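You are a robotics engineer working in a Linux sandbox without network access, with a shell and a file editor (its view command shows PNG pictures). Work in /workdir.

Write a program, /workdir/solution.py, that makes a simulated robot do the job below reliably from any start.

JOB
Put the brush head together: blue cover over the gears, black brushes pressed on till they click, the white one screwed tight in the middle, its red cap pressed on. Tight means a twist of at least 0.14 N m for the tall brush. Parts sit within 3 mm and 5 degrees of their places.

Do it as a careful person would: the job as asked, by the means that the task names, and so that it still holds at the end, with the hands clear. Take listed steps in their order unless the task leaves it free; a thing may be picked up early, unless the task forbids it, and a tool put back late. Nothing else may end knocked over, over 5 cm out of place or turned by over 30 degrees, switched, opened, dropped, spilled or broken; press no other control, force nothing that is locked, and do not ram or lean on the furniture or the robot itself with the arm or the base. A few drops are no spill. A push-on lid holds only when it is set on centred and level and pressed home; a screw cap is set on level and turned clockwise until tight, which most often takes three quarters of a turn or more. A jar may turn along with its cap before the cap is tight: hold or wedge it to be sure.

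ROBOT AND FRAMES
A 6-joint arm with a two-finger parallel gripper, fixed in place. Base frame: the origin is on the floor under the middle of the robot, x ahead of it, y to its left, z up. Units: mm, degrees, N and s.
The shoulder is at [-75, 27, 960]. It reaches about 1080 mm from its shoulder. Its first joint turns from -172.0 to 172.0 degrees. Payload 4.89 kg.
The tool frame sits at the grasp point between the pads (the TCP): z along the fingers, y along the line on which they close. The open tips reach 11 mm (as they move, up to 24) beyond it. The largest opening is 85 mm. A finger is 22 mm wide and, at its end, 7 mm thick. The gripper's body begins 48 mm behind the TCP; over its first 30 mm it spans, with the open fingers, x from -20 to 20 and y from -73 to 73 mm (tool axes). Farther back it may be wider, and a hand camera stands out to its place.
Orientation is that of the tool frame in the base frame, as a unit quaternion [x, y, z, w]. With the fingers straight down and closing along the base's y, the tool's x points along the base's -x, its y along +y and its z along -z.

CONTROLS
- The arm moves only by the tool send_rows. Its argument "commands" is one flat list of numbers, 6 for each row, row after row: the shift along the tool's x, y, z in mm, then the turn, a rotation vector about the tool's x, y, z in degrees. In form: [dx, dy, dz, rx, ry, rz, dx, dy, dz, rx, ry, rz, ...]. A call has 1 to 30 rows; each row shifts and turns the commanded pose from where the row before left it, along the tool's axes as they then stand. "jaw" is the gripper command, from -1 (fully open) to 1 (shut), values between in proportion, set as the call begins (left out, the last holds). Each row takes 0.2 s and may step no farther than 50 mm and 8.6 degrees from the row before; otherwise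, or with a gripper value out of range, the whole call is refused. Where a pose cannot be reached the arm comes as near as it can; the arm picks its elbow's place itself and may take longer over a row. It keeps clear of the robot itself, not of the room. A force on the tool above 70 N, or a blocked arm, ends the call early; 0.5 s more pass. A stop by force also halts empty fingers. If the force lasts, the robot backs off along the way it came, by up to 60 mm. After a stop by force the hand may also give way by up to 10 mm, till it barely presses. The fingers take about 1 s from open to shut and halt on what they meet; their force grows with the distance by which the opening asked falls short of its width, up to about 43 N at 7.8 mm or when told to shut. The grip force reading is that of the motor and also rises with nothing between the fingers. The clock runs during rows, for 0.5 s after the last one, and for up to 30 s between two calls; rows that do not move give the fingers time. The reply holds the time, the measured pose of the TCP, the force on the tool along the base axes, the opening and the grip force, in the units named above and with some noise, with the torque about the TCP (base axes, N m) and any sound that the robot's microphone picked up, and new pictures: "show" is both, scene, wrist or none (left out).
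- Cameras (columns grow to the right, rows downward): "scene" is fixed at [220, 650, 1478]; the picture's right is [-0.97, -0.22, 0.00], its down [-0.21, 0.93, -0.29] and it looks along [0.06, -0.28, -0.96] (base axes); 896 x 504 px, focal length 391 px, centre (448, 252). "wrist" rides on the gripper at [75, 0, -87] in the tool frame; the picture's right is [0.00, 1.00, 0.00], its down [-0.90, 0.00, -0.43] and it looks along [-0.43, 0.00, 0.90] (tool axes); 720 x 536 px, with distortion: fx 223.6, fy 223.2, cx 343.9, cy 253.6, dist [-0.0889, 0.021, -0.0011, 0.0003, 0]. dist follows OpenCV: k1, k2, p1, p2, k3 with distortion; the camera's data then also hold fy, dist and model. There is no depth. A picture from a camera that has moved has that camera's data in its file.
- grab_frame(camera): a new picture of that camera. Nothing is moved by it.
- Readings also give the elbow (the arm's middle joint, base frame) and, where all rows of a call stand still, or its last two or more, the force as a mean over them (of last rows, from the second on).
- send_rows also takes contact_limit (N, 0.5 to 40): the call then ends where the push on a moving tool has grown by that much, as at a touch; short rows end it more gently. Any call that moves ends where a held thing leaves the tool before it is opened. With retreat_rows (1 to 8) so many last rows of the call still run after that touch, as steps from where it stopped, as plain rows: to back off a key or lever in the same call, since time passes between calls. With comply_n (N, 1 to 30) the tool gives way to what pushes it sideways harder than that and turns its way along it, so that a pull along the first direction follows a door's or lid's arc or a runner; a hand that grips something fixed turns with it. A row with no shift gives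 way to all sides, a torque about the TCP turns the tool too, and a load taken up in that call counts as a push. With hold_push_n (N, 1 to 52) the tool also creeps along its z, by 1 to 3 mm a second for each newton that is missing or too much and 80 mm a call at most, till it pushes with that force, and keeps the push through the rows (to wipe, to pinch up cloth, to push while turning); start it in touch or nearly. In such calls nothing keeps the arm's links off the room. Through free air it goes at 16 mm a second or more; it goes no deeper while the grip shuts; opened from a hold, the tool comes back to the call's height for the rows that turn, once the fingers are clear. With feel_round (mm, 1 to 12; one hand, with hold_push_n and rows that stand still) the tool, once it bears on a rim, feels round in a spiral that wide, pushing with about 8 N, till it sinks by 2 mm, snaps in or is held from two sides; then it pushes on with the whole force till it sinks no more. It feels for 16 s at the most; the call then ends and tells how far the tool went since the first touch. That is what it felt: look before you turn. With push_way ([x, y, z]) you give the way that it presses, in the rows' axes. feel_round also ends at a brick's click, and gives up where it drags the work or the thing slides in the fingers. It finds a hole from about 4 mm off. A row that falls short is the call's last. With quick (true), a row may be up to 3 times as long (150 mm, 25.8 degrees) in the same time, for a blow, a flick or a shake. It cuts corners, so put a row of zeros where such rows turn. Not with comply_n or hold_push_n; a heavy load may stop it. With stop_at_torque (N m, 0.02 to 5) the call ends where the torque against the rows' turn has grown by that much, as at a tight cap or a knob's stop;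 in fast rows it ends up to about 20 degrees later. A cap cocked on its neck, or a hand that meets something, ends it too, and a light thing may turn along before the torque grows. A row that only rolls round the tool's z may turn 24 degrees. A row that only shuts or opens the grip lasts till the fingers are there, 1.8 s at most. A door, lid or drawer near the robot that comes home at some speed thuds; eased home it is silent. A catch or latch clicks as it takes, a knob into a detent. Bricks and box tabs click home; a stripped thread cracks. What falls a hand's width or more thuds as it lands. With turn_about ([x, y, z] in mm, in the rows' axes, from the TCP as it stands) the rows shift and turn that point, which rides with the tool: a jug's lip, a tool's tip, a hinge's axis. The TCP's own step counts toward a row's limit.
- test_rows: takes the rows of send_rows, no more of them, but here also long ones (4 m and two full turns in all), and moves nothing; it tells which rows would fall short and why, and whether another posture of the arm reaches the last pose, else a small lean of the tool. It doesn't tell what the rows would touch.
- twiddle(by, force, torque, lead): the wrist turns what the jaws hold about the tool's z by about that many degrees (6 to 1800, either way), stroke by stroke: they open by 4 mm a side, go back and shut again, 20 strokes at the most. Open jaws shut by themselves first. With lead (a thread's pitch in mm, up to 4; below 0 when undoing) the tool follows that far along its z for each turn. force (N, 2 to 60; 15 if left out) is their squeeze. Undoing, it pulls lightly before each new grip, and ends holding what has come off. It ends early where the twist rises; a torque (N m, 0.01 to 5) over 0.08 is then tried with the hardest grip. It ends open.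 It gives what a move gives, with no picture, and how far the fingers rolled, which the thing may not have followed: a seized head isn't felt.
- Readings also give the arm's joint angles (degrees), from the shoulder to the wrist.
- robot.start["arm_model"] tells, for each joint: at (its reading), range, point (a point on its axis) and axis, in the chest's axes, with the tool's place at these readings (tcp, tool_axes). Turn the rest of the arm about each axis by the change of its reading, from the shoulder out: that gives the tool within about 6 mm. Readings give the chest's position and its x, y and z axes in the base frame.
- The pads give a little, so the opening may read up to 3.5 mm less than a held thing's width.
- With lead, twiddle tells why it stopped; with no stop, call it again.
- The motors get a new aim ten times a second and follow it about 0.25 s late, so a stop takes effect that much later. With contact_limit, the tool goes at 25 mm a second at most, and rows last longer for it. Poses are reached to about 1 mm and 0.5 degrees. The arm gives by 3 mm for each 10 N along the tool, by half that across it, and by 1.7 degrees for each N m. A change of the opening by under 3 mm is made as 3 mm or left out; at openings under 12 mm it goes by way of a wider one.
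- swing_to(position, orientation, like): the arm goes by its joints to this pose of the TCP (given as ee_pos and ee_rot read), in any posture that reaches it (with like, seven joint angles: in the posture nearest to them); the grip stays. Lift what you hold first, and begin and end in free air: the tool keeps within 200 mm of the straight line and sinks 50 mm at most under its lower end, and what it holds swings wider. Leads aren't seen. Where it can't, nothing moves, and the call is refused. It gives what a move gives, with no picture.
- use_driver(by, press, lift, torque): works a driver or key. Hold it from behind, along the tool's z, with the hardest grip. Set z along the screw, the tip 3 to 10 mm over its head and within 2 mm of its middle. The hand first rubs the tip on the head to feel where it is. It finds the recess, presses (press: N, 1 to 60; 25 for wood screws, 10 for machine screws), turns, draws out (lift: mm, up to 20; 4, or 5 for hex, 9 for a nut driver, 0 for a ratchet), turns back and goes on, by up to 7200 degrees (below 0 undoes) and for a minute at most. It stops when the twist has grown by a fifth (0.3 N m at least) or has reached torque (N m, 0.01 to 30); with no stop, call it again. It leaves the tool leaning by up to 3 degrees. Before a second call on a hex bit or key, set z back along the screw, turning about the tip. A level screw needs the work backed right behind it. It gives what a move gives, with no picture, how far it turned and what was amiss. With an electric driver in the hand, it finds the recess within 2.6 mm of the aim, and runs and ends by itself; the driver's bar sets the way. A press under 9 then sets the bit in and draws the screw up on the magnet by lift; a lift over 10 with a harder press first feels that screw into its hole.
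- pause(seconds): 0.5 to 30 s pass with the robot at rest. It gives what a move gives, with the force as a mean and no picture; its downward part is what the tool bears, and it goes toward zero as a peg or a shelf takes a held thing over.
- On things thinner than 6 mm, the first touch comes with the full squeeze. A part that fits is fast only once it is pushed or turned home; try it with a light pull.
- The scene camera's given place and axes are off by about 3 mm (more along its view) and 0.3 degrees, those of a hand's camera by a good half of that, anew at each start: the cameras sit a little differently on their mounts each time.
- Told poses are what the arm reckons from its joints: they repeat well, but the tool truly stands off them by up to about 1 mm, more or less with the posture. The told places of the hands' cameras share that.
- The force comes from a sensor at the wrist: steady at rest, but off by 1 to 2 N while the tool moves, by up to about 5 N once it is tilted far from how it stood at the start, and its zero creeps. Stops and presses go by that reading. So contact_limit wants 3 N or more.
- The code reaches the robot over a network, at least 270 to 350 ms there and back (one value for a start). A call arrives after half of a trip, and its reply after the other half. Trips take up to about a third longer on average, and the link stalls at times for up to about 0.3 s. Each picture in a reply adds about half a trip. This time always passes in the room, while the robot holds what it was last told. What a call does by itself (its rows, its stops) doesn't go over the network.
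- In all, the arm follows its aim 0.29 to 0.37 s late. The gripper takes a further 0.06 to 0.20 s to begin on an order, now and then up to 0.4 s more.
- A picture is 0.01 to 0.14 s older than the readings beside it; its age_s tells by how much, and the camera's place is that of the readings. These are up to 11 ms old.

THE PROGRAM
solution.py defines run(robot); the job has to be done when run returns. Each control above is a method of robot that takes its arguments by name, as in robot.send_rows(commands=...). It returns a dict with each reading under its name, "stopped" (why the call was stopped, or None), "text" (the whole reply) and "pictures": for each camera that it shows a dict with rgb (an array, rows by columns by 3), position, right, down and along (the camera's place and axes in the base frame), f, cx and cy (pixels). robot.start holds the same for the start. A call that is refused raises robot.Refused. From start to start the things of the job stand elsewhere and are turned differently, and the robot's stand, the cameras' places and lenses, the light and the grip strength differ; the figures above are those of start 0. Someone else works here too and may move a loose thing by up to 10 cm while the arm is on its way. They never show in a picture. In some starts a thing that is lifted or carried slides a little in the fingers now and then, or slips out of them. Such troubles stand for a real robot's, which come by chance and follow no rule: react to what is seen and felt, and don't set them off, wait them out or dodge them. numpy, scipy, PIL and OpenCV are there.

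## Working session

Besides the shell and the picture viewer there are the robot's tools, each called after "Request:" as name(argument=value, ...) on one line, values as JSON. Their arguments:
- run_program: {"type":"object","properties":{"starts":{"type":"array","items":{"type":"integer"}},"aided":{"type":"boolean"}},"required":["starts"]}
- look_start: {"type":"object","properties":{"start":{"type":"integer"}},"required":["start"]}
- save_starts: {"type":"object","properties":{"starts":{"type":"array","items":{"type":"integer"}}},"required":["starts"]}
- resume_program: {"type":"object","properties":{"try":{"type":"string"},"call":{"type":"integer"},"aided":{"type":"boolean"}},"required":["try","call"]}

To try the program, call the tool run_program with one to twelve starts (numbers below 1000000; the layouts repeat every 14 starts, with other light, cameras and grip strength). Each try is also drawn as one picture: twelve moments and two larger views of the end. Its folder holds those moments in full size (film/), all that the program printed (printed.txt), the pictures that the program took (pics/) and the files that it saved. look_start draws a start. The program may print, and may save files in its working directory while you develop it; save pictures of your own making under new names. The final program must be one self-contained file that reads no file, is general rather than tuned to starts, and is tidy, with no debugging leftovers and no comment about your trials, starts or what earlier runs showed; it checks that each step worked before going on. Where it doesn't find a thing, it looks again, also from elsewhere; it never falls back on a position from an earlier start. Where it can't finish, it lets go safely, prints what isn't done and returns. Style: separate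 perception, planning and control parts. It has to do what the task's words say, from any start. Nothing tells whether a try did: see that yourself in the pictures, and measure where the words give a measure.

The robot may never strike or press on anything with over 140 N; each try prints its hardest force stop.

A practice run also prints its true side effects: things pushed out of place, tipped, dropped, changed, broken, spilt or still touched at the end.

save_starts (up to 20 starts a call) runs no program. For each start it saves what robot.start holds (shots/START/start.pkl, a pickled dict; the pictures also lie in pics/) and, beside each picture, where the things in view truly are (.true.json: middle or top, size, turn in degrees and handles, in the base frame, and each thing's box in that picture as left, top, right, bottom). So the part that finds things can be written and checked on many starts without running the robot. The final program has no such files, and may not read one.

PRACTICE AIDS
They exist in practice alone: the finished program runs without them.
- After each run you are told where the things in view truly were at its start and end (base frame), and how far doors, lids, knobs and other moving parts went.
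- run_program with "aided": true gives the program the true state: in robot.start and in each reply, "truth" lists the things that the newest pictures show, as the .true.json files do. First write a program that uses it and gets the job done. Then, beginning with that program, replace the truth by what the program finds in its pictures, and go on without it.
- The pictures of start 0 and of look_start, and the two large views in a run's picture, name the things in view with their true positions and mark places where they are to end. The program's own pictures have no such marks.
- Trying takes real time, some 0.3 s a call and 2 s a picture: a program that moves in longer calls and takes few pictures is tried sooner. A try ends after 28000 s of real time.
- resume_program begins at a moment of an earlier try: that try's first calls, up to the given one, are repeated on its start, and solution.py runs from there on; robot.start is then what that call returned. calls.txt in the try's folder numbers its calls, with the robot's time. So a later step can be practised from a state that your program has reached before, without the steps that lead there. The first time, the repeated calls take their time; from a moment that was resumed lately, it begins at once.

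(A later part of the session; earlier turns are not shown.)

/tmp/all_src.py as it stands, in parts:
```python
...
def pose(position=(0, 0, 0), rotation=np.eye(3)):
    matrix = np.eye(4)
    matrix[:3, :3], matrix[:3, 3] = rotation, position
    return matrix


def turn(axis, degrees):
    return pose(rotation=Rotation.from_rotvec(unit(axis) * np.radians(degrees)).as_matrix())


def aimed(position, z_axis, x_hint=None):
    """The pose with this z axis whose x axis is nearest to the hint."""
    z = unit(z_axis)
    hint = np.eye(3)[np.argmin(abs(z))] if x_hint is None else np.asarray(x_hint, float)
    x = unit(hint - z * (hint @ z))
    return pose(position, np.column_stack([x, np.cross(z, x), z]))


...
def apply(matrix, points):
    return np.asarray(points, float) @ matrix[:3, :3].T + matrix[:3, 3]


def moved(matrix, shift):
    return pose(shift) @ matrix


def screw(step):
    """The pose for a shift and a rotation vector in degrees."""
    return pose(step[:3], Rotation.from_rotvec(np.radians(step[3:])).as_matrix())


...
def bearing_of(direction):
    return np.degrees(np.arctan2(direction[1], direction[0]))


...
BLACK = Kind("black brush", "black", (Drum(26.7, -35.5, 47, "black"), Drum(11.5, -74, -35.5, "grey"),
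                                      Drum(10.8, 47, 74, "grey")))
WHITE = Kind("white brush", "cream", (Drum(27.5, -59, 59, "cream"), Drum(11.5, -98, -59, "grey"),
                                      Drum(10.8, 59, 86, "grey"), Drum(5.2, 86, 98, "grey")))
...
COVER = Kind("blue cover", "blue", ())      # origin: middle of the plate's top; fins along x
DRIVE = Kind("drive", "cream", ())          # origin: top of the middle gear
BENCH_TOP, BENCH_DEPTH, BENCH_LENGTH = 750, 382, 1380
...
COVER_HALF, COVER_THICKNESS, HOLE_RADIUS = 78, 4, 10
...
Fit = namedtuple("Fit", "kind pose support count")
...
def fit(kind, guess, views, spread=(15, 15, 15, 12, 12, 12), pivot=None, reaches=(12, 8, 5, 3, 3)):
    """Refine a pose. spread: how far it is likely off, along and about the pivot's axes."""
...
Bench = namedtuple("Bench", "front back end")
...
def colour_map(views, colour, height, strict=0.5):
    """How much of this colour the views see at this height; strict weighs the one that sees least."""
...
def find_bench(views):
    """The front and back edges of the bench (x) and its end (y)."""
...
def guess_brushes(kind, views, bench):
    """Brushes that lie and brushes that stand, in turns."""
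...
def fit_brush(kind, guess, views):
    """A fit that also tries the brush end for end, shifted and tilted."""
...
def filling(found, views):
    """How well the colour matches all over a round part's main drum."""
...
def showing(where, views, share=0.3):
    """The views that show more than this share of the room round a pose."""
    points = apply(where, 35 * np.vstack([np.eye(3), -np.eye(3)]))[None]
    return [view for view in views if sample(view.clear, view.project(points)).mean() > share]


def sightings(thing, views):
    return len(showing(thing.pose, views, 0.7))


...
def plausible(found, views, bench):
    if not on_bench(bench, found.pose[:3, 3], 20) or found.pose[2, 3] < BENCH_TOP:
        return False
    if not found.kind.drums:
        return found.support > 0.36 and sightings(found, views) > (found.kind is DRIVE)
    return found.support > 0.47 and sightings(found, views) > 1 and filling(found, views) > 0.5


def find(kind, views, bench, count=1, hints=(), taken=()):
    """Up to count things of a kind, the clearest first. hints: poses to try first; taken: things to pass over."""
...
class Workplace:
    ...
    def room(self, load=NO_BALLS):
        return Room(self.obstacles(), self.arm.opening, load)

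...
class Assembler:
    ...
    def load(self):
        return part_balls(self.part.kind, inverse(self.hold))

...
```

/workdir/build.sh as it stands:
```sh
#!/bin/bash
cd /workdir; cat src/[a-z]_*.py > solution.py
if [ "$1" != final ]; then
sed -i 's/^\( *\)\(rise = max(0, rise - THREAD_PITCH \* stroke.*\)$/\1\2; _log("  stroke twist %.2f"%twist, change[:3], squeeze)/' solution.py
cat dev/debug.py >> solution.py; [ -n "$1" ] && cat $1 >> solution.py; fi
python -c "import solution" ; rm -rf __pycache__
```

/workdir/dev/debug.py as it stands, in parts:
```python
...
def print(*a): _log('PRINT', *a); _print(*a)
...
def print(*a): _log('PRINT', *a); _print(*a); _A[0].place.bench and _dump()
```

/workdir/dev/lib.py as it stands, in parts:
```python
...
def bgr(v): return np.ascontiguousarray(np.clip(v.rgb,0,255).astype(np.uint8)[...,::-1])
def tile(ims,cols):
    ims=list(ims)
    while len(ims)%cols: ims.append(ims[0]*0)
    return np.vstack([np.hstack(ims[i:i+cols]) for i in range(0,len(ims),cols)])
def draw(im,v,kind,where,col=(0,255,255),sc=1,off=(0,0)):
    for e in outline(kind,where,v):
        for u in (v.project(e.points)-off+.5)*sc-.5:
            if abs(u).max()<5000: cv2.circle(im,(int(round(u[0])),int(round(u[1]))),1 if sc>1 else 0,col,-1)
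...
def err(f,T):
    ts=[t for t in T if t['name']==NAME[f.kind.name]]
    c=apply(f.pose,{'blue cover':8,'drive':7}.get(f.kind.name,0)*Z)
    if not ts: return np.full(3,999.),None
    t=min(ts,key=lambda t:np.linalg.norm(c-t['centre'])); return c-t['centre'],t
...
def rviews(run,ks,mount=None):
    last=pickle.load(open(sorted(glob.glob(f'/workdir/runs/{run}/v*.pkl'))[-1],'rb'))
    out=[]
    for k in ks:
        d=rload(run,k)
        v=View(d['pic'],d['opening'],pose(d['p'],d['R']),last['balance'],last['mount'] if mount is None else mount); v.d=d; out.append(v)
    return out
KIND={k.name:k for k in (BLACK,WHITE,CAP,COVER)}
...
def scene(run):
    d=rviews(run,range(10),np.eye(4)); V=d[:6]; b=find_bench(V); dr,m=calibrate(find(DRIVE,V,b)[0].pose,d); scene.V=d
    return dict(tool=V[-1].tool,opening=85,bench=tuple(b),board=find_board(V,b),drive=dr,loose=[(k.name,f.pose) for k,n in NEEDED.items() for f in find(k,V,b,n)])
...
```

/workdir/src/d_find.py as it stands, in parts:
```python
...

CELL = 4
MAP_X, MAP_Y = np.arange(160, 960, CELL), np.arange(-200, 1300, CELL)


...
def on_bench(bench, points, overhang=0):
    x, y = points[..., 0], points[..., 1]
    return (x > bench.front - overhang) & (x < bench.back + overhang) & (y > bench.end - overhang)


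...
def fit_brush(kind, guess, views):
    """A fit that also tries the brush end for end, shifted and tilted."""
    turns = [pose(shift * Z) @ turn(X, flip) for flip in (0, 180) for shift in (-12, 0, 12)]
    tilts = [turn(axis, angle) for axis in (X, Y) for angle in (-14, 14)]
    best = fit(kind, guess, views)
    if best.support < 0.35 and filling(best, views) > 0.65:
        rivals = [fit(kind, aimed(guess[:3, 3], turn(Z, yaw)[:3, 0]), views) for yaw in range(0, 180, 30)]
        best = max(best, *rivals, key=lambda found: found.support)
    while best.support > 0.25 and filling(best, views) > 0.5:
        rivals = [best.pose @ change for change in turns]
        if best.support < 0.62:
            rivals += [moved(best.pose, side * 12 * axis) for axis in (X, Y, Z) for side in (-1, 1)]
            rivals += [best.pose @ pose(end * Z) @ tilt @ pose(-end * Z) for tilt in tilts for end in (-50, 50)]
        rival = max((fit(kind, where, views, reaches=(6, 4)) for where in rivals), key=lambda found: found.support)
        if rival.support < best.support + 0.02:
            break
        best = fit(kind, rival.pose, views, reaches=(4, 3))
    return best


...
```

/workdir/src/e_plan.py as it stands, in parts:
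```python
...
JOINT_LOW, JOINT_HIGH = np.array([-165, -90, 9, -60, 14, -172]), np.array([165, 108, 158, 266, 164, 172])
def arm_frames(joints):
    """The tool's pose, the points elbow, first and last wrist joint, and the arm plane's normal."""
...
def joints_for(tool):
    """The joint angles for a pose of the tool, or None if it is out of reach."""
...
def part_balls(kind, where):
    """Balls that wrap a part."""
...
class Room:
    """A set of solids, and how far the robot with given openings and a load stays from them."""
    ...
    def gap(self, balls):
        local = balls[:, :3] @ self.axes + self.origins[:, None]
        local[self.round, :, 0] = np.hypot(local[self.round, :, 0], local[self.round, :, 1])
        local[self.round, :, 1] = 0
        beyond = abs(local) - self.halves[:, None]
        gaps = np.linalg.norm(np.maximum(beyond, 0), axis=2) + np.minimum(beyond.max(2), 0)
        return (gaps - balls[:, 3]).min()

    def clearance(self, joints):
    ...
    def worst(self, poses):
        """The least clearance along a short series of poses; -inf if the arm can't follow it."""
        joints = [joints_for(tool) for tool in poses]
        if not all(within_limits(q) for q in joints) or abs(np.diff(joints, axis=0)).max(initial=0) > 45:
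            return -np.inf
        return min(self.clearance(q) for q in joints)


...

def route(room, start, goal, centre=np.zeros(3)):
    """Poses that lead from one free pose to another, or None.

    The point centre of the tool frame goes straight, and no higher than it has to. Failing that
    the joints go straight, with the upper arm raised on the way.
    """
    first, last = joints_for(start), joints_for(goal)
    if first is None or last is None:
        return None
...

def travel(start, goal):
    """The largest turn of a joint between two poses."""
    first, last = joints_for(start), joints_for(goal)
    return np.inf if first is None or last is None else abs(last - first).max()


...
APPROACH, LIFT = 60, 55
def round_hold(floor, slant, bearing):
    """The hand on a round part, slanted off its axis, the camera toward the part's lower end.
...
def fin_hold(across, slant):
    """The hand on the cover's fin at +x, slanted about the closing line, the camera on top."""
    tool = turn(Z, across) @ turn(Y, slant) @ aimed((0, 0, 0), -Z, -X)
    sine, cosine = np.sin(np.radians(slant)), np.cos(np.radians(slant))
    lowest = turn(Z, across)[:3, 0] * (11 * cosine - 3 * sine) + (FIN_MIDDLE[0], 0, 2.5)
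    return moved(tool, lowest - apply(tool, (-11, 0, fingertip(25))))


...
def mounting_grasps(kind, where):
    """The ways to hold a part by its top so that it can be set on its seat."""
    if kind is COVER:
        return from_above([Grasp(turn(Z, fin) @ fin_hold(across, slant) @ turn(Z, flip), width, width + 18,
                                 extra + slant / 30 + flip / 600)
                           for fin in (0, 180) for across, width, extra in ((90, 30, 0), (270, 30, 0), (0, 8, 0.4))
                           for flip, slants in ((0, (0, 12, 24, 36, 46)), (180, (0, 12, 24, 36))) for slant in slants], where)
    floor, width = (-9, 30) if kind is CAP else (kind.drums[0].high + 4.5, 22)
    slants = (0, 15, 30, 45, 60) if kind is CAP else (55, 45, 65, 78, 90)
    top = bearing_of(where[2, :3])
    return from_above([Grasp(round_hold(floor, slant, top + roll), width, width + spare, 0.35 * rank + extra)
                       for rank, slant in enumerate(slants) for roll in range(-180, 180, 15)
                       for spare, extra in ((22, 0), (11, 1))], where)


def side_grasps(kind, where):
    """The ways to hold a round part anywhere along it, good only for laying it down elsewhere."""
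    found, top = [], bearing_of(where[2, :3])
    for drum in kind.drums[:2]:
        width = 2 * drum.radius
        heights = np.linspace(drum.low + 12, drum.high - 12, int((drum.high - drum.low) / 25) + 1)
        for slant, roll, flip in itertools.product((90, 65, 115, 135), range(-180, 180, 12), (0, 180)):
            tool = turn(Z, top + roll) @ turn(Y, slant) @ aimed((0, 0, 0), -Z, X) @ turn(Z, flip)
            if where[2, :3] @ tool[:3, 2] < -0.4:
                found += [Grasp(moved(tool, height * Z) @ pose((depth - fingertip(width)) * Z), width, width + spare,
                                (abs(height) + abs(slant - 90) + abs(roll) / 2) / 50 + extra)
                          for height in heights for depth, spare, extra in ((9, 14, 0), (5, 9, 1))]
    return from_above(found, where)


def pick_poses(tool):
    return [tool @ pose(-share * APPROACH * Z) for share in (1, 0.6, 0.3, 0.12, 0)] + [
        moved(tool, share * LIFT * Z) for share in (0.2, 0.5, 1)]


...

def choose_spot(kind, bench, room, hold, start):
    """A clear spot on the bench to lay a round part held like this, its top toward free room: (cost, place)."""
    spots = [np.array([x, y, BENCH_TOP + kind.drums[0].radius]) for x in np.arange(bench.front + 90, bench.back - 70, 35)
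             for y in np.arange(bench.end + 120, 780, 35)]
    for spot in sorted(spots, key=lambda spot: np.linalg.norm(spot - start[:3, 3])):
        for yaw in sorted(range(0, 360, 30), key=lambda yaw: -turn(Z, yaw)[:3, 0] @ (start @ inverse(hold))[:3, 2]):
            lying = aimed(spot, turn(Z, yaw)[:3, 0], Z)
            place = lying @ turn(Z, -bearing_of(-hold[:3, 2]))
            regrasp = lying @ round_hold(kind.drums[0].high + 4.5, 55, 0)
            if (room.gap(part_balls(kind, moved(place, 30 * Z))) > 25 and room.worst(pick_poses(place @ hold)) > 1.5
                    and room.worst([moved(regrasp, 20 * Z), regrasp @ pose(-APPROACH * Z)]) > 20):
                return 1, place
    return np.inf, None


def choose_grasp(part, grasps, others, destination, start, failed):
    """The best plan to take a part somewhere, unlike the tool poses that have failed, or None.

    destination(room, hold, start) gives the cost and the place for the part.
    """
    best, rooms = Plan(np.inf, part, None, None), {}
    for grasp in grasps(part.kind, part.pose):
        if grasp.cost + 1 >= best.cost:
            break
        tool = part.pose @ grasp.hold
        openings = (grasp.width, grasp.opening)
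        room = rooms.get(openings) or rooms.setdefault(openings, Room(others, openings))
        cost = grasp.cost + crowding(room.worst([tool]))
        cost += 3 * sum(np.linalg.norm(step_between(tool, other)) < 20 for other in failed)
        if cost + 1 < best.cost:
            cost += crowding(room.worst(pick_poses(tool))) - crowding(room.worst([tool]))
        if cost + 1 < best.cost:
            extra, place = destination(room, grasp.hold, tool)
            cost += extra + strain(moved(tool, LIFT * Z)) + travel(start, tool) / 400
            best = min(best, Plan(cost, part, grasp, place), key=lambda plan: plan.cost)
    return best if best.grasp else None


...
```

```bash
cd /workdir && python - <<'EOF'
p='src/e_plan.py'; s=open(p).read()
old=s[s.index("def route(room"):s.index("def travel(")]
new='''def joint_path(corners):
    """Postures close together on the straight lines from corner to corner."""
    counts = abs(np.diff(corners, axis=0) * [1, 1, 0.7, 0.35, 0.35, 0.25]).max(1).astype(int) + 5
    return np.vstack([corners[0], *(np.linspace(a, b, count + 1)[1:] for a, b, count in zip(corners, corners[1:], counts))])


def straight_ways(first, last, centre):
    """Ways on which the point centre of the tool frame goes straight, lifted more and more."""
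    tools = [arm_frames(joints)[0] for joints in joint_path([first, last])]
    shares = np.linspace(0, 1, len(tools))[:, None]
    hump = np.sin(np.pi / 2 * np.minimum(1, 3.5 * np.minimum(shares, 1 - shares)))
    for lift in (0, 30, 60, 100, 150, 210):
        line = np.linspace(apply(tools[0], centre), apply(tools[-1], centre), len(tools)) + lift * hump * Z
        yield [joints_for(moved(tool, point - apply(tool, centre))) for tool, point in zip(tools, line)]


def detours(first, last):
    """Ways of the joints through two postures picked at random, with the upper arm raised more and more."""
    random = np.random.default_rng(0)
    for spread in np.linspace(0.1, 1.6, 800):
        between = first + np.sort(random.uniform(0, 1, (2, 6)), axis=0) * (last - first)
        yield joint_path([first, *(between + spread * random.normal((0, -14, 0, 0, 0, 0), (5, 7, 12, 25, 20, 10), (2, 6))), last])


def route(room, start, goal, centre=np.zeros(3)):
    """Poses that lead from one free pose to another, or None."""
    first, last = joints_for(start), joints_for(goal)
    if first is None or last is None:
        return None
    low, high = np.minimum.reduce([first, last, JOINT_LOW]) - 1, np.maximum.reduce([first, last, JOINT_HIGH]) + 1
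    at_start, at_goal = room.clearance(first), room.clearance(last)
    for way in itertools.chain(straight_ways(first, last, centre), detours(first, last)):
        if any(joints is None for joints in way) or np.any((way < low) | (way > high)) or abs(np.diff(way, axis=0)).max() > 25:
            continue
        steps = np.arange(len(way))
        needed = np.minimum(at_start + 2 * steps, at_goal + 2 * steps[::-1]).clip(max=15) - 1
        if all(room.clearance(way[i]) >= needed[i] for i in np.argsort(-steps % 7, kind="stable")):
            return [arm_frames(joints)[0] for joints in way[1:]]
    return None


'''
s=s.replace(old,new); open(p,'w').write(s)
EOF
cat > /tmp/c4.py <<'EOF'
exec(open('/workdir/dev/lib.py').read())
import time
for k in range(6):
    d,start,goal,centre=pickle.load(open(f'/tmp/fail{k}.pkl','rb')); room=Room.__new__(Room); room.__dict__.update(d)
    t=time.time(); r=route(room,start,goal,centre); 
    print(k,r and len(r),'%.2fs'%(time.time()-t), r and (np.array([p[:3,3] for p in r]).min(0),np.array([p[:3,3] for p in r]).max(0),'%.0f'%np.median([room.clearance(joints_for(p)) for p in r])))
EOF
python /tmp/c4.py
```

```text
0 81 0.52s (array([223. , 323.9, 832. ]), array([ 394.8,  648. , 1139.3]), '38')
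1 65 0.09s (array([519.4, 498.1, 837.2]), array([ 578.8,  588.5, 1001.1]), '30')
2 91 0.54s (array([311. , 395.4, 848.2]), array([ 561.2,  581.3, 1108.7]), '55')
3 54 0.69s (array([601.2, 356.5, 831.4]), array([ 735.1,  595.5, 1062.9]), '40')
4 100 0.07s (array([470.7, 225.4, 846.4]), array([ 665.4,  631. , 1057. ]), '48')
5 78 0.11s (array([341.2, 390.5, 838.5]), array([ 604.5,  701.5, 1153.7]), '39')
```

```bash
cd /workdir && ls shots/11 shots/11/pics; python - <<'EOF'
exec(open('/workdir/dev/lib.py').read())
V=rviews('017_start25',range(6)); 
cv2.imwrite('/tmp/a.png',tile([bgr(v)[:390] for v in V[2:]],2))
import json,glob
for t in json.load(open(glob.glob('/workdir/shots/11/pics/*scene*.true.json')[0])): print(t if isinstance(t,str) else {k:v for k,v in t.items() if k!='box'})
EOF
```

```text
shots/11:
pics
start.pkl

shots/11/pics:
000_scene.json
000_scene.png
000_scene.true.json
000_wrist.json
000_wrist.png
000_wrist.true.json
time_s
things
```

View /tmp/a.png

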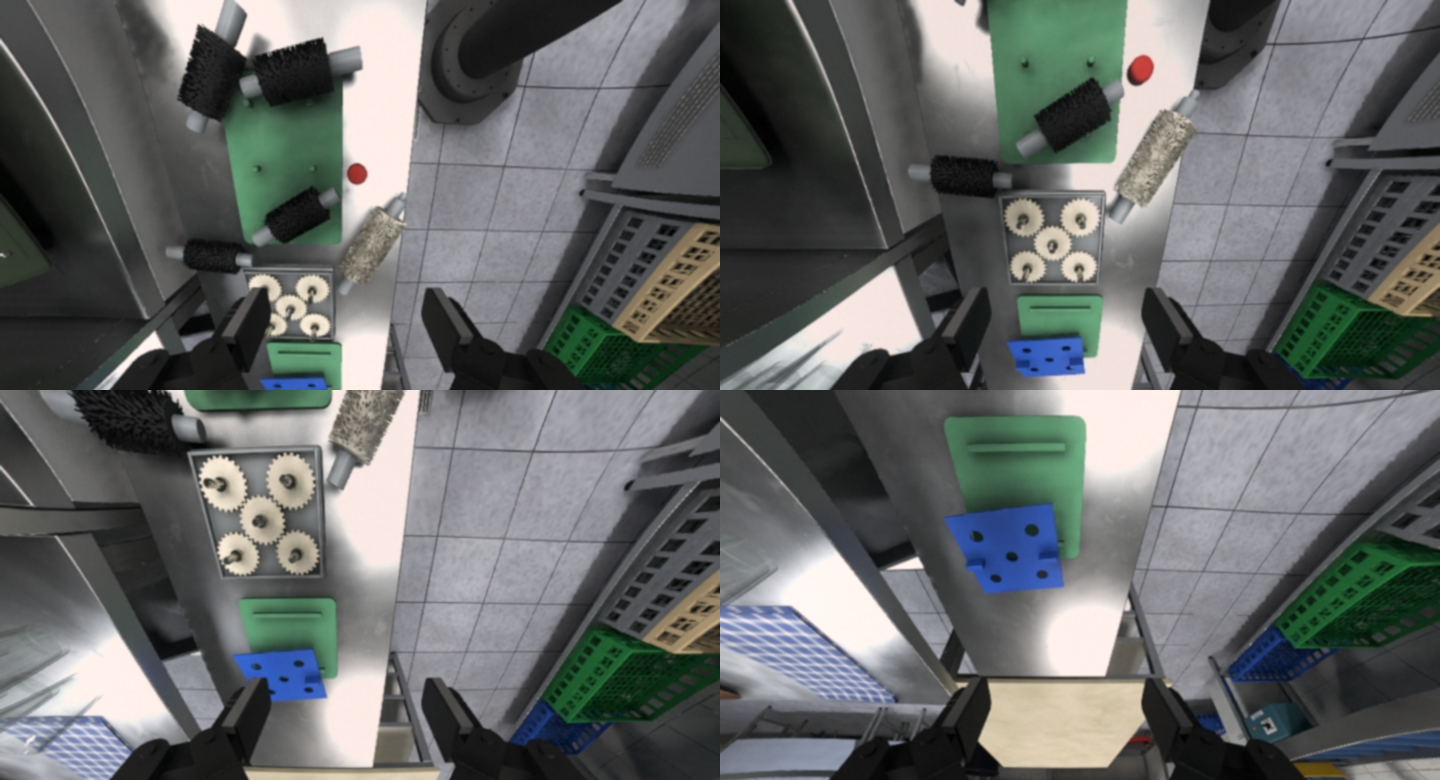

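```bash
cd /workdir && python - <<'EOF'
p='src/e_plan.py'; s=open(p).read()
old=s[s.index("def choose_spot("):s.index("def choose_grasp(")]
new='''def laid(kind, spot, yaw, hold):
    """A part held like this and laid on a spot of the bench: its pose, and an easy pose to take it again."""
    if kind is COVER:
        place = moved(turn(Z, yaw), spot + COVER_THICKNESS * Z)
        return place, place @ turn(Z, 0 if hold[0, 3] > 0 else 180) @ fin_hold(90, 12)
    lying = aimed(spot + kind.drums[0].radius * Z, turn(Z, yaw)[:3, 0], Z)
    return lying @ turn(Z, -bearing_of(-hold[:3, 2])), lying @ round_hold(kind.drums[0].high + 4.5, 55, 0)


def choose_spot(kind, bench, room, hold, start):
    """The nearest clear spot on the bench to lay a part held like this: (cost, place)."""
    spots = [np.array([x, y, BENCH_TOP]) for x in np.arange(bench.front + 90, bench.back - 70, 35)
             for y in np.arange(bench.end + 120, 900 if kind is COVER else 780, 35)]
    for spot in sorted(spots, key=lambda spot: np.linalg.norm(spot - start[:3, 3])):
        options = [laid(kind, spot, yaw, hold) for yaw in range(0, 360, 30)]
        for place, again in sorted(options, key=lambda option: travel(start, option[0] @ hold)):
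            balls = part_balls(kind, place)
            balls[:, 2] += BENCH_TOP + 27 - (balls[:, 2] - balls[:, 3]).min()
            if (room.gap(balls) > 25 and room.worst([moved(again, rise * Z) for rise in (20, 20 + LIFT)]) > 20
                    and room.worst([again @ pose(-APPROACH * Z)]) > 20 and room.worst(pick_poses(place @ hold)) > 1.5):
                return 1, place
    return np.inf, None


'''
s=s.replace(old,new)
s=s.replace("for flip, slants in ((0, (0, 12, 24, 36, 46)),","for flip, slants in ((0, (0, 12, 24, 36, 46, 56)),")
s=s.replace('''    """The ways to hold a round part anywhere along it, good only for laying it down elsewhere."""
''','''    """The ways to hold a part anywhere, good only for laying it down elsewhere."""
    if kind is COVER:
        return mounting_grasps(kind, where)
''')
open(p,'w').write(s)
EOF
(python dev/simplan.py 11 1 4 8 0 2 3 > /tmp/sp1.txt 2>&1 &) ; python dev/simplan.py 6 9 10 12 5 7 13 > /tmp/sp2.txt 2>&1; sleep 15; cat /tmp/sp1.txt /tmp/sp2.txt
```

```text
11 blu-aside c3.2 0s | blu c3.9 0s | bla c1.3 1s | bla c2.2 1s | bla-aside c1.2 1s | bla c1.3 0s | bla-aside c1.6 1s | bla c1.4 0s | whi c1.5 0s | stroke 120 | red c4.3 2s
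1 blu c5.8 0s | bla c1.1 1s | bla c1.5 1s | bla c1.5 1s | bla c3.8 1s | whi c1.0 0s | stroke 120 | red c4.9 4s
4 blu c2.6 0s | bla c1.1 1s | bla c1.1 0s | bla c1.6 0s | bla c6.7 1s | whi c1.2 0s | stroke 120 | red c4.6 1s
8 blu c4.1 0s | bla c0.9 1s | bla c1.3 0s | bla c1.8 0s | bla c3.4 0s | whi c3.5 0s | stroke 120 | red c5.8 5s
0 blu c3.9 0s | bla c1.0 0s | bla c2.2 0s | bla-aside c1.3 0s | bla c1.2 0s | bla NOPLAN | whi c3.8 1s | stroke 120 | red c3.3 1s
2 blu c2.8 0s | bla c0.9 0s | bla c1.5 0s | bla c2.9 0s | bla-aside c2.1 4s | bla c1.1 0s | whi c5.0 0s | stroke 120 | red c5.0 2s
3 blu c3.6 0s | bla c1.1 0s | bla c1.2 0s | bla c2.9 0s | bla-aside c1.6 0s | bla c1.0 0s | whi c1.3 0s | stroke 120 | red c5.9 4s
6 blu c3.4 0s | bla c1.8 1s | bla c2.1 1s | bla c6.8 1s | bla-aside c1.3 1s | bla c1.2 0s | whi c1.2 0s | stroke 120 | red c3.8 3s
9 blu c4.1 0s | bla c1.4 1s | bla c1.4 1s | bla c3.2 1s | bla c5.2 1s | whi c1.0 0s | stroke 120 | red c3.7 3s
10 blu c2.8 0s | bla c2.4 2s | bla c3.9 1s | bla c6.4 0s | bla-aside c1.3 1s | bla c1.0 0s | whi-aside c1.9 0s | whi c0.9 0s | stroke 120 | red c5.5 5s
12 blu c3.7 0s | bla c0.9 1s | bla c1.4 0s | bla c1.5 1s | bla c2.9 1s | whi c1.0 0s | stroke 120 | red c4.9 4s
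5 blu c2.3 0s | bla c0.8 1s | bla c1.0 1s | bla c2.9 0s | bla c1.7 0s | whi c4.6 0s | stroke 120 | red c3.7 5s
7 blu c2.3 0s | bla c4.2 1s | bla c6.3 0s | bla c0.9 0s | bla-aside c1.2 0s | bla c0.8 0s | whi c4.7 0s | stroke 120 | red c6.2 4s
13 blu c3.1 0s | bla c1.1 1s | bla c4.4 1s | bla-aside c1.3 1s | bla c0.9 0s | bla-aside c1.5 0s | bla c1.0 0s | whi c0.9 0s | stroke 90 | red c3.5 0s
```

```bash
cd /workdir && cat > /tmp/c5.py <<'EOF'
exec(open('/workdir/dev/lib.py').read())
V=rviews('014_start14',range(10)); b=find_bench(V[:6]); print(b)
T=[t for v in V for t in v.d['truth'] or []]
print({tuple(t['centre']) for t in T if t['name']=='short brush'})
for f in find(BLACK,V[:6],b,6): print(f.pose[:3,3],np.round(f.pose[:3,2],2),'%.2f'%f.support,f.count,'%.2f'%filling(f,V[:6]),sightings(f,V[:6]))
ims=[]
F=find(BLACK,V[:6],b,6)
for v in V[2:6]:
    im=bgr(v)
    for f in F: draw(im,v,BLACK,f.pose)
    ims.append(im[:390])
cv2.imwrite('/tmp/a.png',tile(ims,2))
EOF
python /tmp/c5.py
```

```text
Bench(front=284.0, back=666.0, end=20.0)
{(381.0, 441.0, 785.0), (331.0, 528.0, 777.0), (583.0, 684.0, 777.0), (606.0, 353.0, 777.0)}
[582.  683.  776.1] [ 1. -0.  0.] 0.82 488 0.99 3
[606.3 351.  775.6] [-0.3 -1.   0. ] 0.80 534 0.98 4
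[330.3 525.  777. ] [ 0.8 -0.6 -0. ] 0.75 418 0.97 3
[380.8 439.3 785.2] [-0.9 -0.2 -0.2] 0.70 435 0.90 2
[ 683.5 1144.8  780.5] [ 0.1  1.  -0.2] 0.52 214 0.83 2
```

View /tmp/a.png

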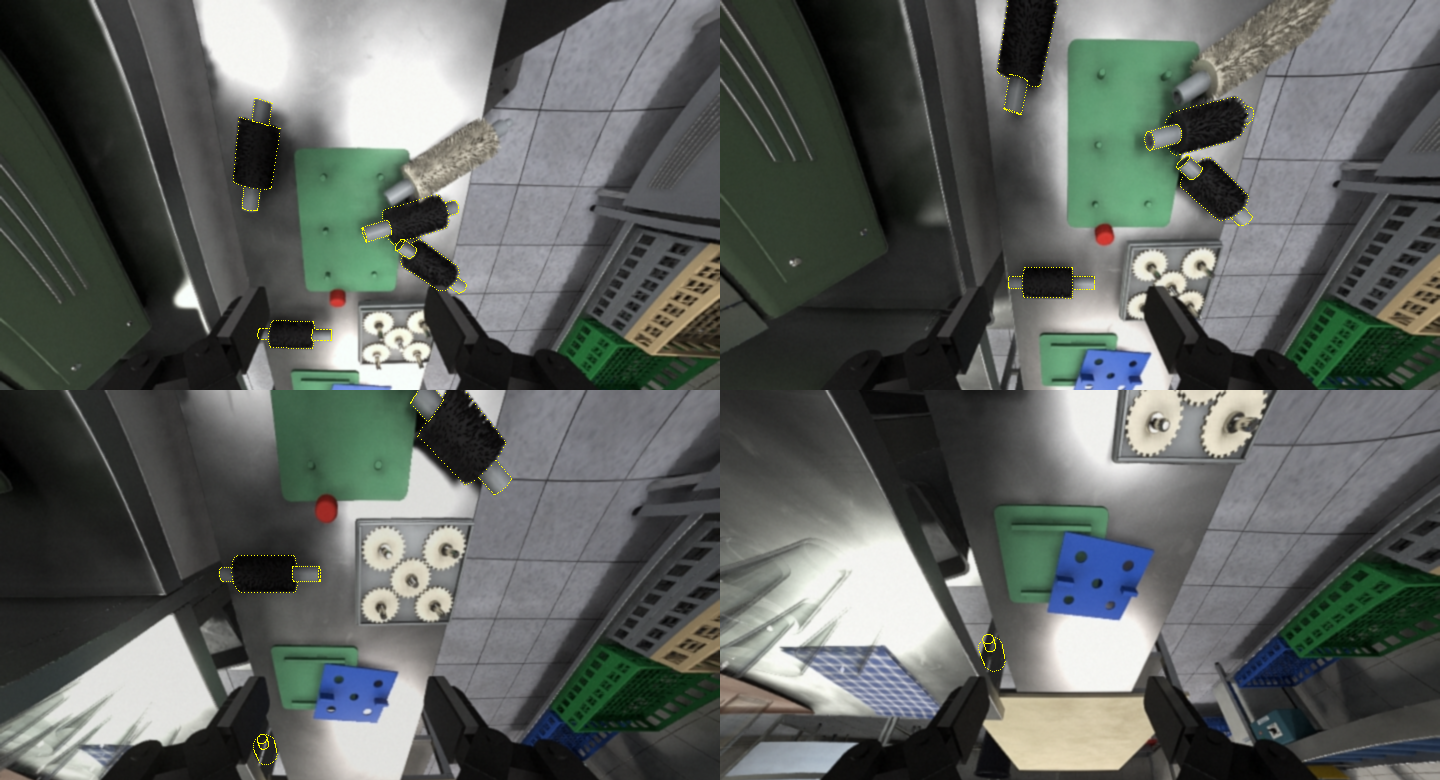

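```bash
cd /workdir && python - <<'EOF'
p='src/d_find.py'; s=open(p).read()
s=s.replace('''    return (x > bench.front - overhang) & (x < bench.back + overhang) & (y > bench.end - overhang)
''','''    return ((x > bench.front - overhang) & (x < bench.back + overhang) & (y > bench.end - overhang)
            & (np.hypot(x, y) < FARTHEST))
''').replace("CELL = 4\n","CELL = 4\nFARTHEST = 1220\n")
open(p,'w').write(s)
EOF
cat > /tmp/c6.py <<'EOF'
exec(open('/workdir/dev/lib.py').read())
import time
for run in sys.argv[1:]:
    t=time.time(); sc=scene(run); T=[t for v in scene.V for t in v.d['truth'] or []]
    L=int(run.split('start')[1])%14
    pickle.dump(sc,open(f'/workdir/dev/scenes/{L}.pkl','wb'))
    print(L,len(sc['loose']),' '.join('%s %.1f'%(n[:3],np.linalg.norm(err(Fit(KIND[n],p,0,0),T)[0])) for n,p in sc['loose']),'drive',err(Fit(DRIVE,sc['drive'],0,0),T)[0][:2],'%.0fs'%(time.time()-t),flush=True)
EOF
(python /tmp/c6.py 014_start14 014_start15 015_start16 014_start17 014_start18 014_start19 014_start20 > /tmp/sp1.txt 2>&1 &) ; python /tmp/c6.py 014_start21 017_start2{2,3,4,5,6,7} > /tmp/sp2.txt 2>&1; sleep 8; cat /tmp/sp1.txt /tmp/sp2.txt
```

```text
0 6 blu 1.9 bla 1.3 bla 2.8 bla 0.9 whi 2.2 red 1.1 drive [0.5 0.1] 11s
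1 7 blu 1.8 bla 3.0 bla 1.0 bla 2.5 bla 1.4 whi 0.9 red 1.4 drive [ 0.2 -0.6] 6s
2 7 blu 2.1 bla 2.5 bla 2.3 bla 1.5 bla 1.7 whi 2.0 red 1.7 drive [-1.3  0.7] 9s
3 7 blu 2.5 bla 1.1 bla 2.5 bla 1.9 bla 1.8 whi 1.9 red 1.1 drive [0.9 0.2] 5s
4 7 blu 2.1 bla 2.3 bla 0.8 bla 5.1 bla 2.4 whi 3.3 red 1.2 drive [0.2 0.6] 8s
5 7 blu 1.7 bla 2.3 bla 2.3 bla 1.9 bla 2.6 whi 1.7 red 2.8 drive [ 0.3 -0.9] 5s
6 7 blu 2.3 bla 1.6 bla 1.7 bla 3.4 bla 1.0 whi 1.2 red 1.8 drive [ 0.1 -1.4] 8s
7 7 blu 1.7 bla 2.1 bla 1.9 bla 1.9 bla 2.1 whi 0.6 red 1.5 drive [ 0.1 -1.2] 7s
8 7 blu 1.6 bla 2.7 bla 1.6 bla 1.1 bla 3.1 whi 1.9 red 0.7 drive [-0.8  0.1] 8s
9 7 blu 1.9 bla 2.2 bla 2.2 bla 2.6 bla 2.3 whi 3.0 red 1.8 drive [-2.2  0.3] 6s
10 7 blu 0.8 bla 1.4 bla 2.0 bla 1.3 bla 1.3 whi 1.2 red 0.6 drive [-0.7 -0.2] 9s
11 7 blu 0.8 bla 2.0 bla 1.6 bla 1.1 bla 1.1 whi 1.4 red 1.4 drive [ 0.1 -0.4] 6s
12 7 blu 1.1 bla 1.5 bla 0.6 bla 1.1 bla 1.8 whi 0.9 red 0.6 drive [-0.8 -0.9] 8s
13 7 blu 1.3 bla 2.3 bla 3.0 bla 1.1 bla 1.1 whi 1.9 red 2.3 drive [0.4 0.2] 6s
```

```bash
cd /workdir && cat > /tmp/c7.py <<'EOF'
exec(open('/workdir/dev/lib.py').read())
sc=scene('014_start14'); V=scene.V[:6]; b=Bench(*sc['bench'])
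for g in guess_brushes(BLACK,V,b):
    if np.hypot(g[0,3]-583,g[1,3]-684)<120:
        sv=showing(g,V); f0=fit(BLACK,g,sv); f=fit_brush(BLACK,g,sv)
        print(g[:3,3],np.round(g[:3,2],2),len(sv),'->',f0.pose[:3,3],'%.2f %.2f'%(f0.support,filling(f0,sv)),'->',f.pose[:3,3],np.round(f.pose[:3,2],2),'%.2f'%f.support,'%.2f'%filling(f,V),sightings(f,V))
m=colour_map(V,'dark',780); cv2.imwrite('/tmp/a.png',cv2.resize((m*255).astype(np.uint8),None,fx=2,fy=2))
EOF
python /tmp/c7.py
```

```text
[586.2 684.  780. ] [1. 0. 0.] 4 -> [582.7 684.9 776.1] 0.81 0.99 -> [582.7 684.9 776.1] [ 1. -0. -0.] 0.81 0.99 3
```

```bash
cd /workdir && cat > /tmp/c7.py <<'EOF'
exec(open('/workdir/dev/lib.py').read())
sc=scene('014_start14'); V=scene.V[:6]; b=Bench(*sc['bench'])
print([(n,p[:3,3]) for n,p in sc['loose']])
for g in guess_brushes(BLACK,V,b):
        sv=showing(g,V); f0=fit(BLACK,g,sv); f=fit_brush(BLACK,g,sv)
        print(g[:3,3],np.round(g[:3,2],2),len(sv),'->',f0.pose[:3,3],'%.2f %.2f'%(f0.support,filling(f0,sv)),'->',f.pose[:3,3],np.round(f.pose[:3,2],2),'%.2f'%f.support,'%.2f'%filling(f,V),sightings(f,V),plausible(f,V,b))
EOF
python /tmp/c7.py
```

```text
[('blue cover', array([451.5, 956.3, 768.9])), ('black brush', array([582.7, 684.9, 776.1])), ('black brush', array([606.9, 353. , 774.3])), ('black brush', array([330.9, 527.6, 776.2])), ('white brush', array([337. , 356. , 779.8])), ('red cap', array([495.5, 600.9, 766.9]))]
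[602.  342.6 780. ] [0.3 0.9 0. ] 4 -> [603.8 341.6 773.9] 0.66 0.98 -> [606.9 353.  774.3] [-0.3 -1.   0. ] 0.80 0.98 4 True
[596. 328. 832.] [0. 0. 1.] 4 -> [601.5 332.3 811.3] 0.31 0.89 -> [597.4 333.3 802.8] [-0.1 -0.   1. ] 0.40 0.92 3 False
[337.  525.1 780. ] [-0.9  0.5  0. ] 3 -> [335.2 525.8 779.2] 0.51 0.94 -> [330.9 527.6 776.2] [ 0.8 -0.6 -0. ] 0.75 0.97 3 True
[400. 436. 832.] [0. 0. 1.] 3 -> [393.7 435.2 830.7] 0.35 0.82 -> [381.4 431.  802.9] [ 0.9  0.4 -0.1] 0.42 0.86 2 False
[358.2 440.  780. ] [1. 0. 0.] 4 -> [354.7 444.1 765.3] 0.28 0.77 -> [342.4 445.2 767.1] [ 0.5  0.9 -0.1] 0.33 0.66 3 False
[304.  32. 832.] [0. 0. 1.] 1 -> [340.2  33.8 872.6] 0.26 0.86 -> [292.5  35.8 827.8] [ 0.4  0.9 -0.1] 0.32 0.80 1 False
[586.2 684.  780. ] [1. 0. 0.] 4 -> [582.7 684.9 776.1] 0.81 0.99 -> [582.7 684.9 776.1] [ 1. -0. -0.] 0.81 0.99 3 True
[384.   4. 832.] [0. 0. 1.] 1 -> [384.9   3.6 842.8] 0.31 0.66 -> [363.1  -0.6 796.9] [ 1.  -0.  -0.1] 0.46 0.63 1 False
[277.   22.3 780. ] [-0.2  1.   0. ] 1 -> [249.2  16.7 744.7] 0.39 0.98 -> [243.   15.3 726.9] [-0.2  1.  -0.1] 0.43 0.94 1 False
[356. 532. 832.] [0. 0. 1.] 3 -> [357.2 532.3 826.5] 0.25 0.68 -> [347.9 522.5 827.4] [-0.7  0.7 -0.2] 0.32 0.67 1 False
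[346.2  -4.  780. ] [1. 0. 0.] 1 -> [343.2  -2.3 788.6] 0.37 0.72 -> [360.1  -1.2 793.4] [-1.   0.   0.1] 0.42 0.71 1 False
[612.  386.2 780. ] [0. 1. 0.] 4 -> [611.  384.3 778.4] 0.24 0.68 -> [613.9 377.3 775.2] [ 0.5  0.9 -0. ] 0.31 0.74 4 False
[402.2 444.  780. ] [1. 0. 0.] 4 -> [389.1 447.2 771.4] 0.26 0.69 -> [382.7 453.3 771. ] [-0.2  1.   0.1] 0.32 0.65 2 False
[600.  298.2 780. ] [0. 1. 0.] 3 -> [599.9 307.1 763.8] 0.21 0.63 -> [599.9 307.1 763.8] [-0.  1. -0.] 0.21 0.68 3 False
[297.4 546.  780. ] [-0.9  0.3  0. ] 3 -> [296.7 546.  777.1] 0.29 0.52 -> [296.7 546.  777.1] [-0.9  0.3  0. ] 0.29 0.52 3 False
[377.4 506.  780. ] [-0.9  0.3  0. ] 3 -> [366.1 501.7 765.1] 0.24 0.70 -> [363.2 501.  768.5] [-0.6  0.8 -0.2] 0.34 0.72 2 False
[314.2 436.  780. ] [1. 0. 0.] 4 -> [304.5 435.7 775.2] 0.22 0.35 -> [304.5 435.7 775.2] [ 1.   0.  -0.2] 0.22 0.35 3 False
```

```bash
cd /workdir && python - <<'EOF'
p='src/d_find.py'; s=open(p).read()
old=s[s.index("    if best.support < 0.35 and filling"):s.index("    while best.support > 0.25")]
new='''    if best.support < 0.4 and filling(best, views) > 0.6:
        rivals = [aimed(guess[:3, 3], turn(Z, yaw)[:3, 0]) for yaw in range(0, 180, 30)]
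        rivals += [guess @ pose(shift * Z) @ turn(X, flip) for flip in (0, 180) for shift in (-36, -18, 18, 36)]
        best = max(best, *(fit(kind, where, views) for where in rivals), key=lambda found: found.support)
'''
s=s.replace(old,new)
open(p,'w').write(s)
EOF
cat > /tmp/c8.py <<'EOF'
exec(open('/workdir/dev/lib.py').read())
import time
rng=np.random.default_rng(1)
for run in sys.argv[1:]:
    t=time.time(); V=rviews(run,range(6)); T=[t for v in V for t in v.d['truth'] or []]; b=find_bench(V); base=[v.camera.copy() for v in V]; out=[]
    for k in range(4):
        off=screw(rng.normal(size=6)*[.7,.7,1.5,.1,.1,.1])
        for v,c in zip(V,base): v.camera=c@off
        F=find(BLACK,V,b,4)+find(WHITE,V,b,1)
        e=[np.linalg.norm(err(f,T)[0]) for f in F]
        out.append('%d/%d min s%.2f'%(sum(x<8 for x in e),len(F),min(f.support for f in F)))
    print(run,' | '.join(out),'%.0fs'%((time.time()-t)/4),flush=True)
EOF
(python /tmp/c8.py 014_start14 014_start15 015_start16 014_start17 014_start18 014_start19 014_start20 > /tmp/sp1.txt 2>&1 &) ; python /tmp/c8.py 014_start21 017_start2{2,3,4,5,6,7} > /tmp/sp2.txt 2>&1; sleep 15; cat /tmp/sp1.txt /tmp/sp2.txt
```

```text
014_start14 5/5 min s0.69 | 5/5 min s0.70 | 5/5 min s0.70 | 5/5 min s0.70 9s
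014_start15 5/5 min s0.70 | 5/5 min s0.72 | 5/5 min s0.72 | 5/5 min s0.72 5s
015_start16 5/5 min s0.71 | 5/5 min s0.72 | 5/5 min s0.71 | 5/5 min s0.71 7s
014_start17 5/5 min s0.68 | 5/5 min s0.68 | 5/5 min s0.68 | 5/5 min s0.67 4s
014_start18 5/5 min s0.64 | 4/5 min s0.66 | 5/5 min s0.64 | 5/5 min s0.64 8s
014_start19 5/5 min s0.72 | 5/5 min s0.73 | 5/5 min s0.73 | 5/5 min s0.73 4s
014_start20 5/5 min s0.65 | 5/5 min s0.65 | 5/5 min s0.65 | 5/5 min s0.66 7s
014_start21 5/5 min s0.68 | 5/5 min s0.67 | 5/5 min s0.68 | 5/5 min s0.68 6s
017_start22 5/5 min s0.73 | 5/5 min s0.71 | 5/5 min s0.73 | 5/5 min s0.74 7s
017_start23 5/5 min s0.69 | 5/5 min s0.68 | 5/5 min s0.69 | 5/5 min s0.69 5s
017_start24 5/5 min s0.69 | 5/5 min s0.70 | 5/5 min s0.70 | 5/5 min s0.68 6s
017_start25 5/5 min s0.72 | 5/5 min s0.72 | 5/5 min s0.73 | 5/5 min s0.73 5s
017_start26 5/5 min s0.73 | 5/5 min s0.73 | 5/5 min s0.73 | 5/5 min s0.73 10s
017_start27 5/5 min s0.70 | 5/5 min s0.68 | 5/5 min s0.70 | 4/5 min s0.71 5s
```

```bash
cd /workdir && sed -i 's/        out.append(.%d\/%d.*/&\n        for f,x in zip(F,e):\n            if x>8: print(f.kind.name,f.pose[:3,3],np.round(f.pose[:3,2],2),f.support,err(f,T)[0])/' /tmp/c8.py && python /tmp/c8.py 014_start14 014_start15 015_start16 014_start17 014_start18 | grep -v "5/5.*5/5.*5/5.*5/5" & cd /workdir; sleep 1; python /tmp/c8.py 014_start21 017_start2{2,3,4,5,6,7} | grep -v "5/5.*5/5.*5/5.*5/5"; wait
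```

```text
black brush [776.  262.3 769.9] [-0.  1. -0.] 0.7320450596425929 [ 4.   3.3 -6.1]
014_start18 5/5 min s0.64 | 4/5 min s0.66 | 5/5 min s0.64 | 5/5 min s0.64 7s
black brush [493.2 719.8 769. ] [ 0.2  1.  -0. ] 0.7865966087972865 [ 0.2  2.8 -8. ]
017_start27 5/5 min s0.70 | 5/5 min s0.68 | 5/5 min s0.70 | 4/5 min s0.71 5s
```

```bash
cd /workdir && ./build.sh
```

```text
(no output)
```

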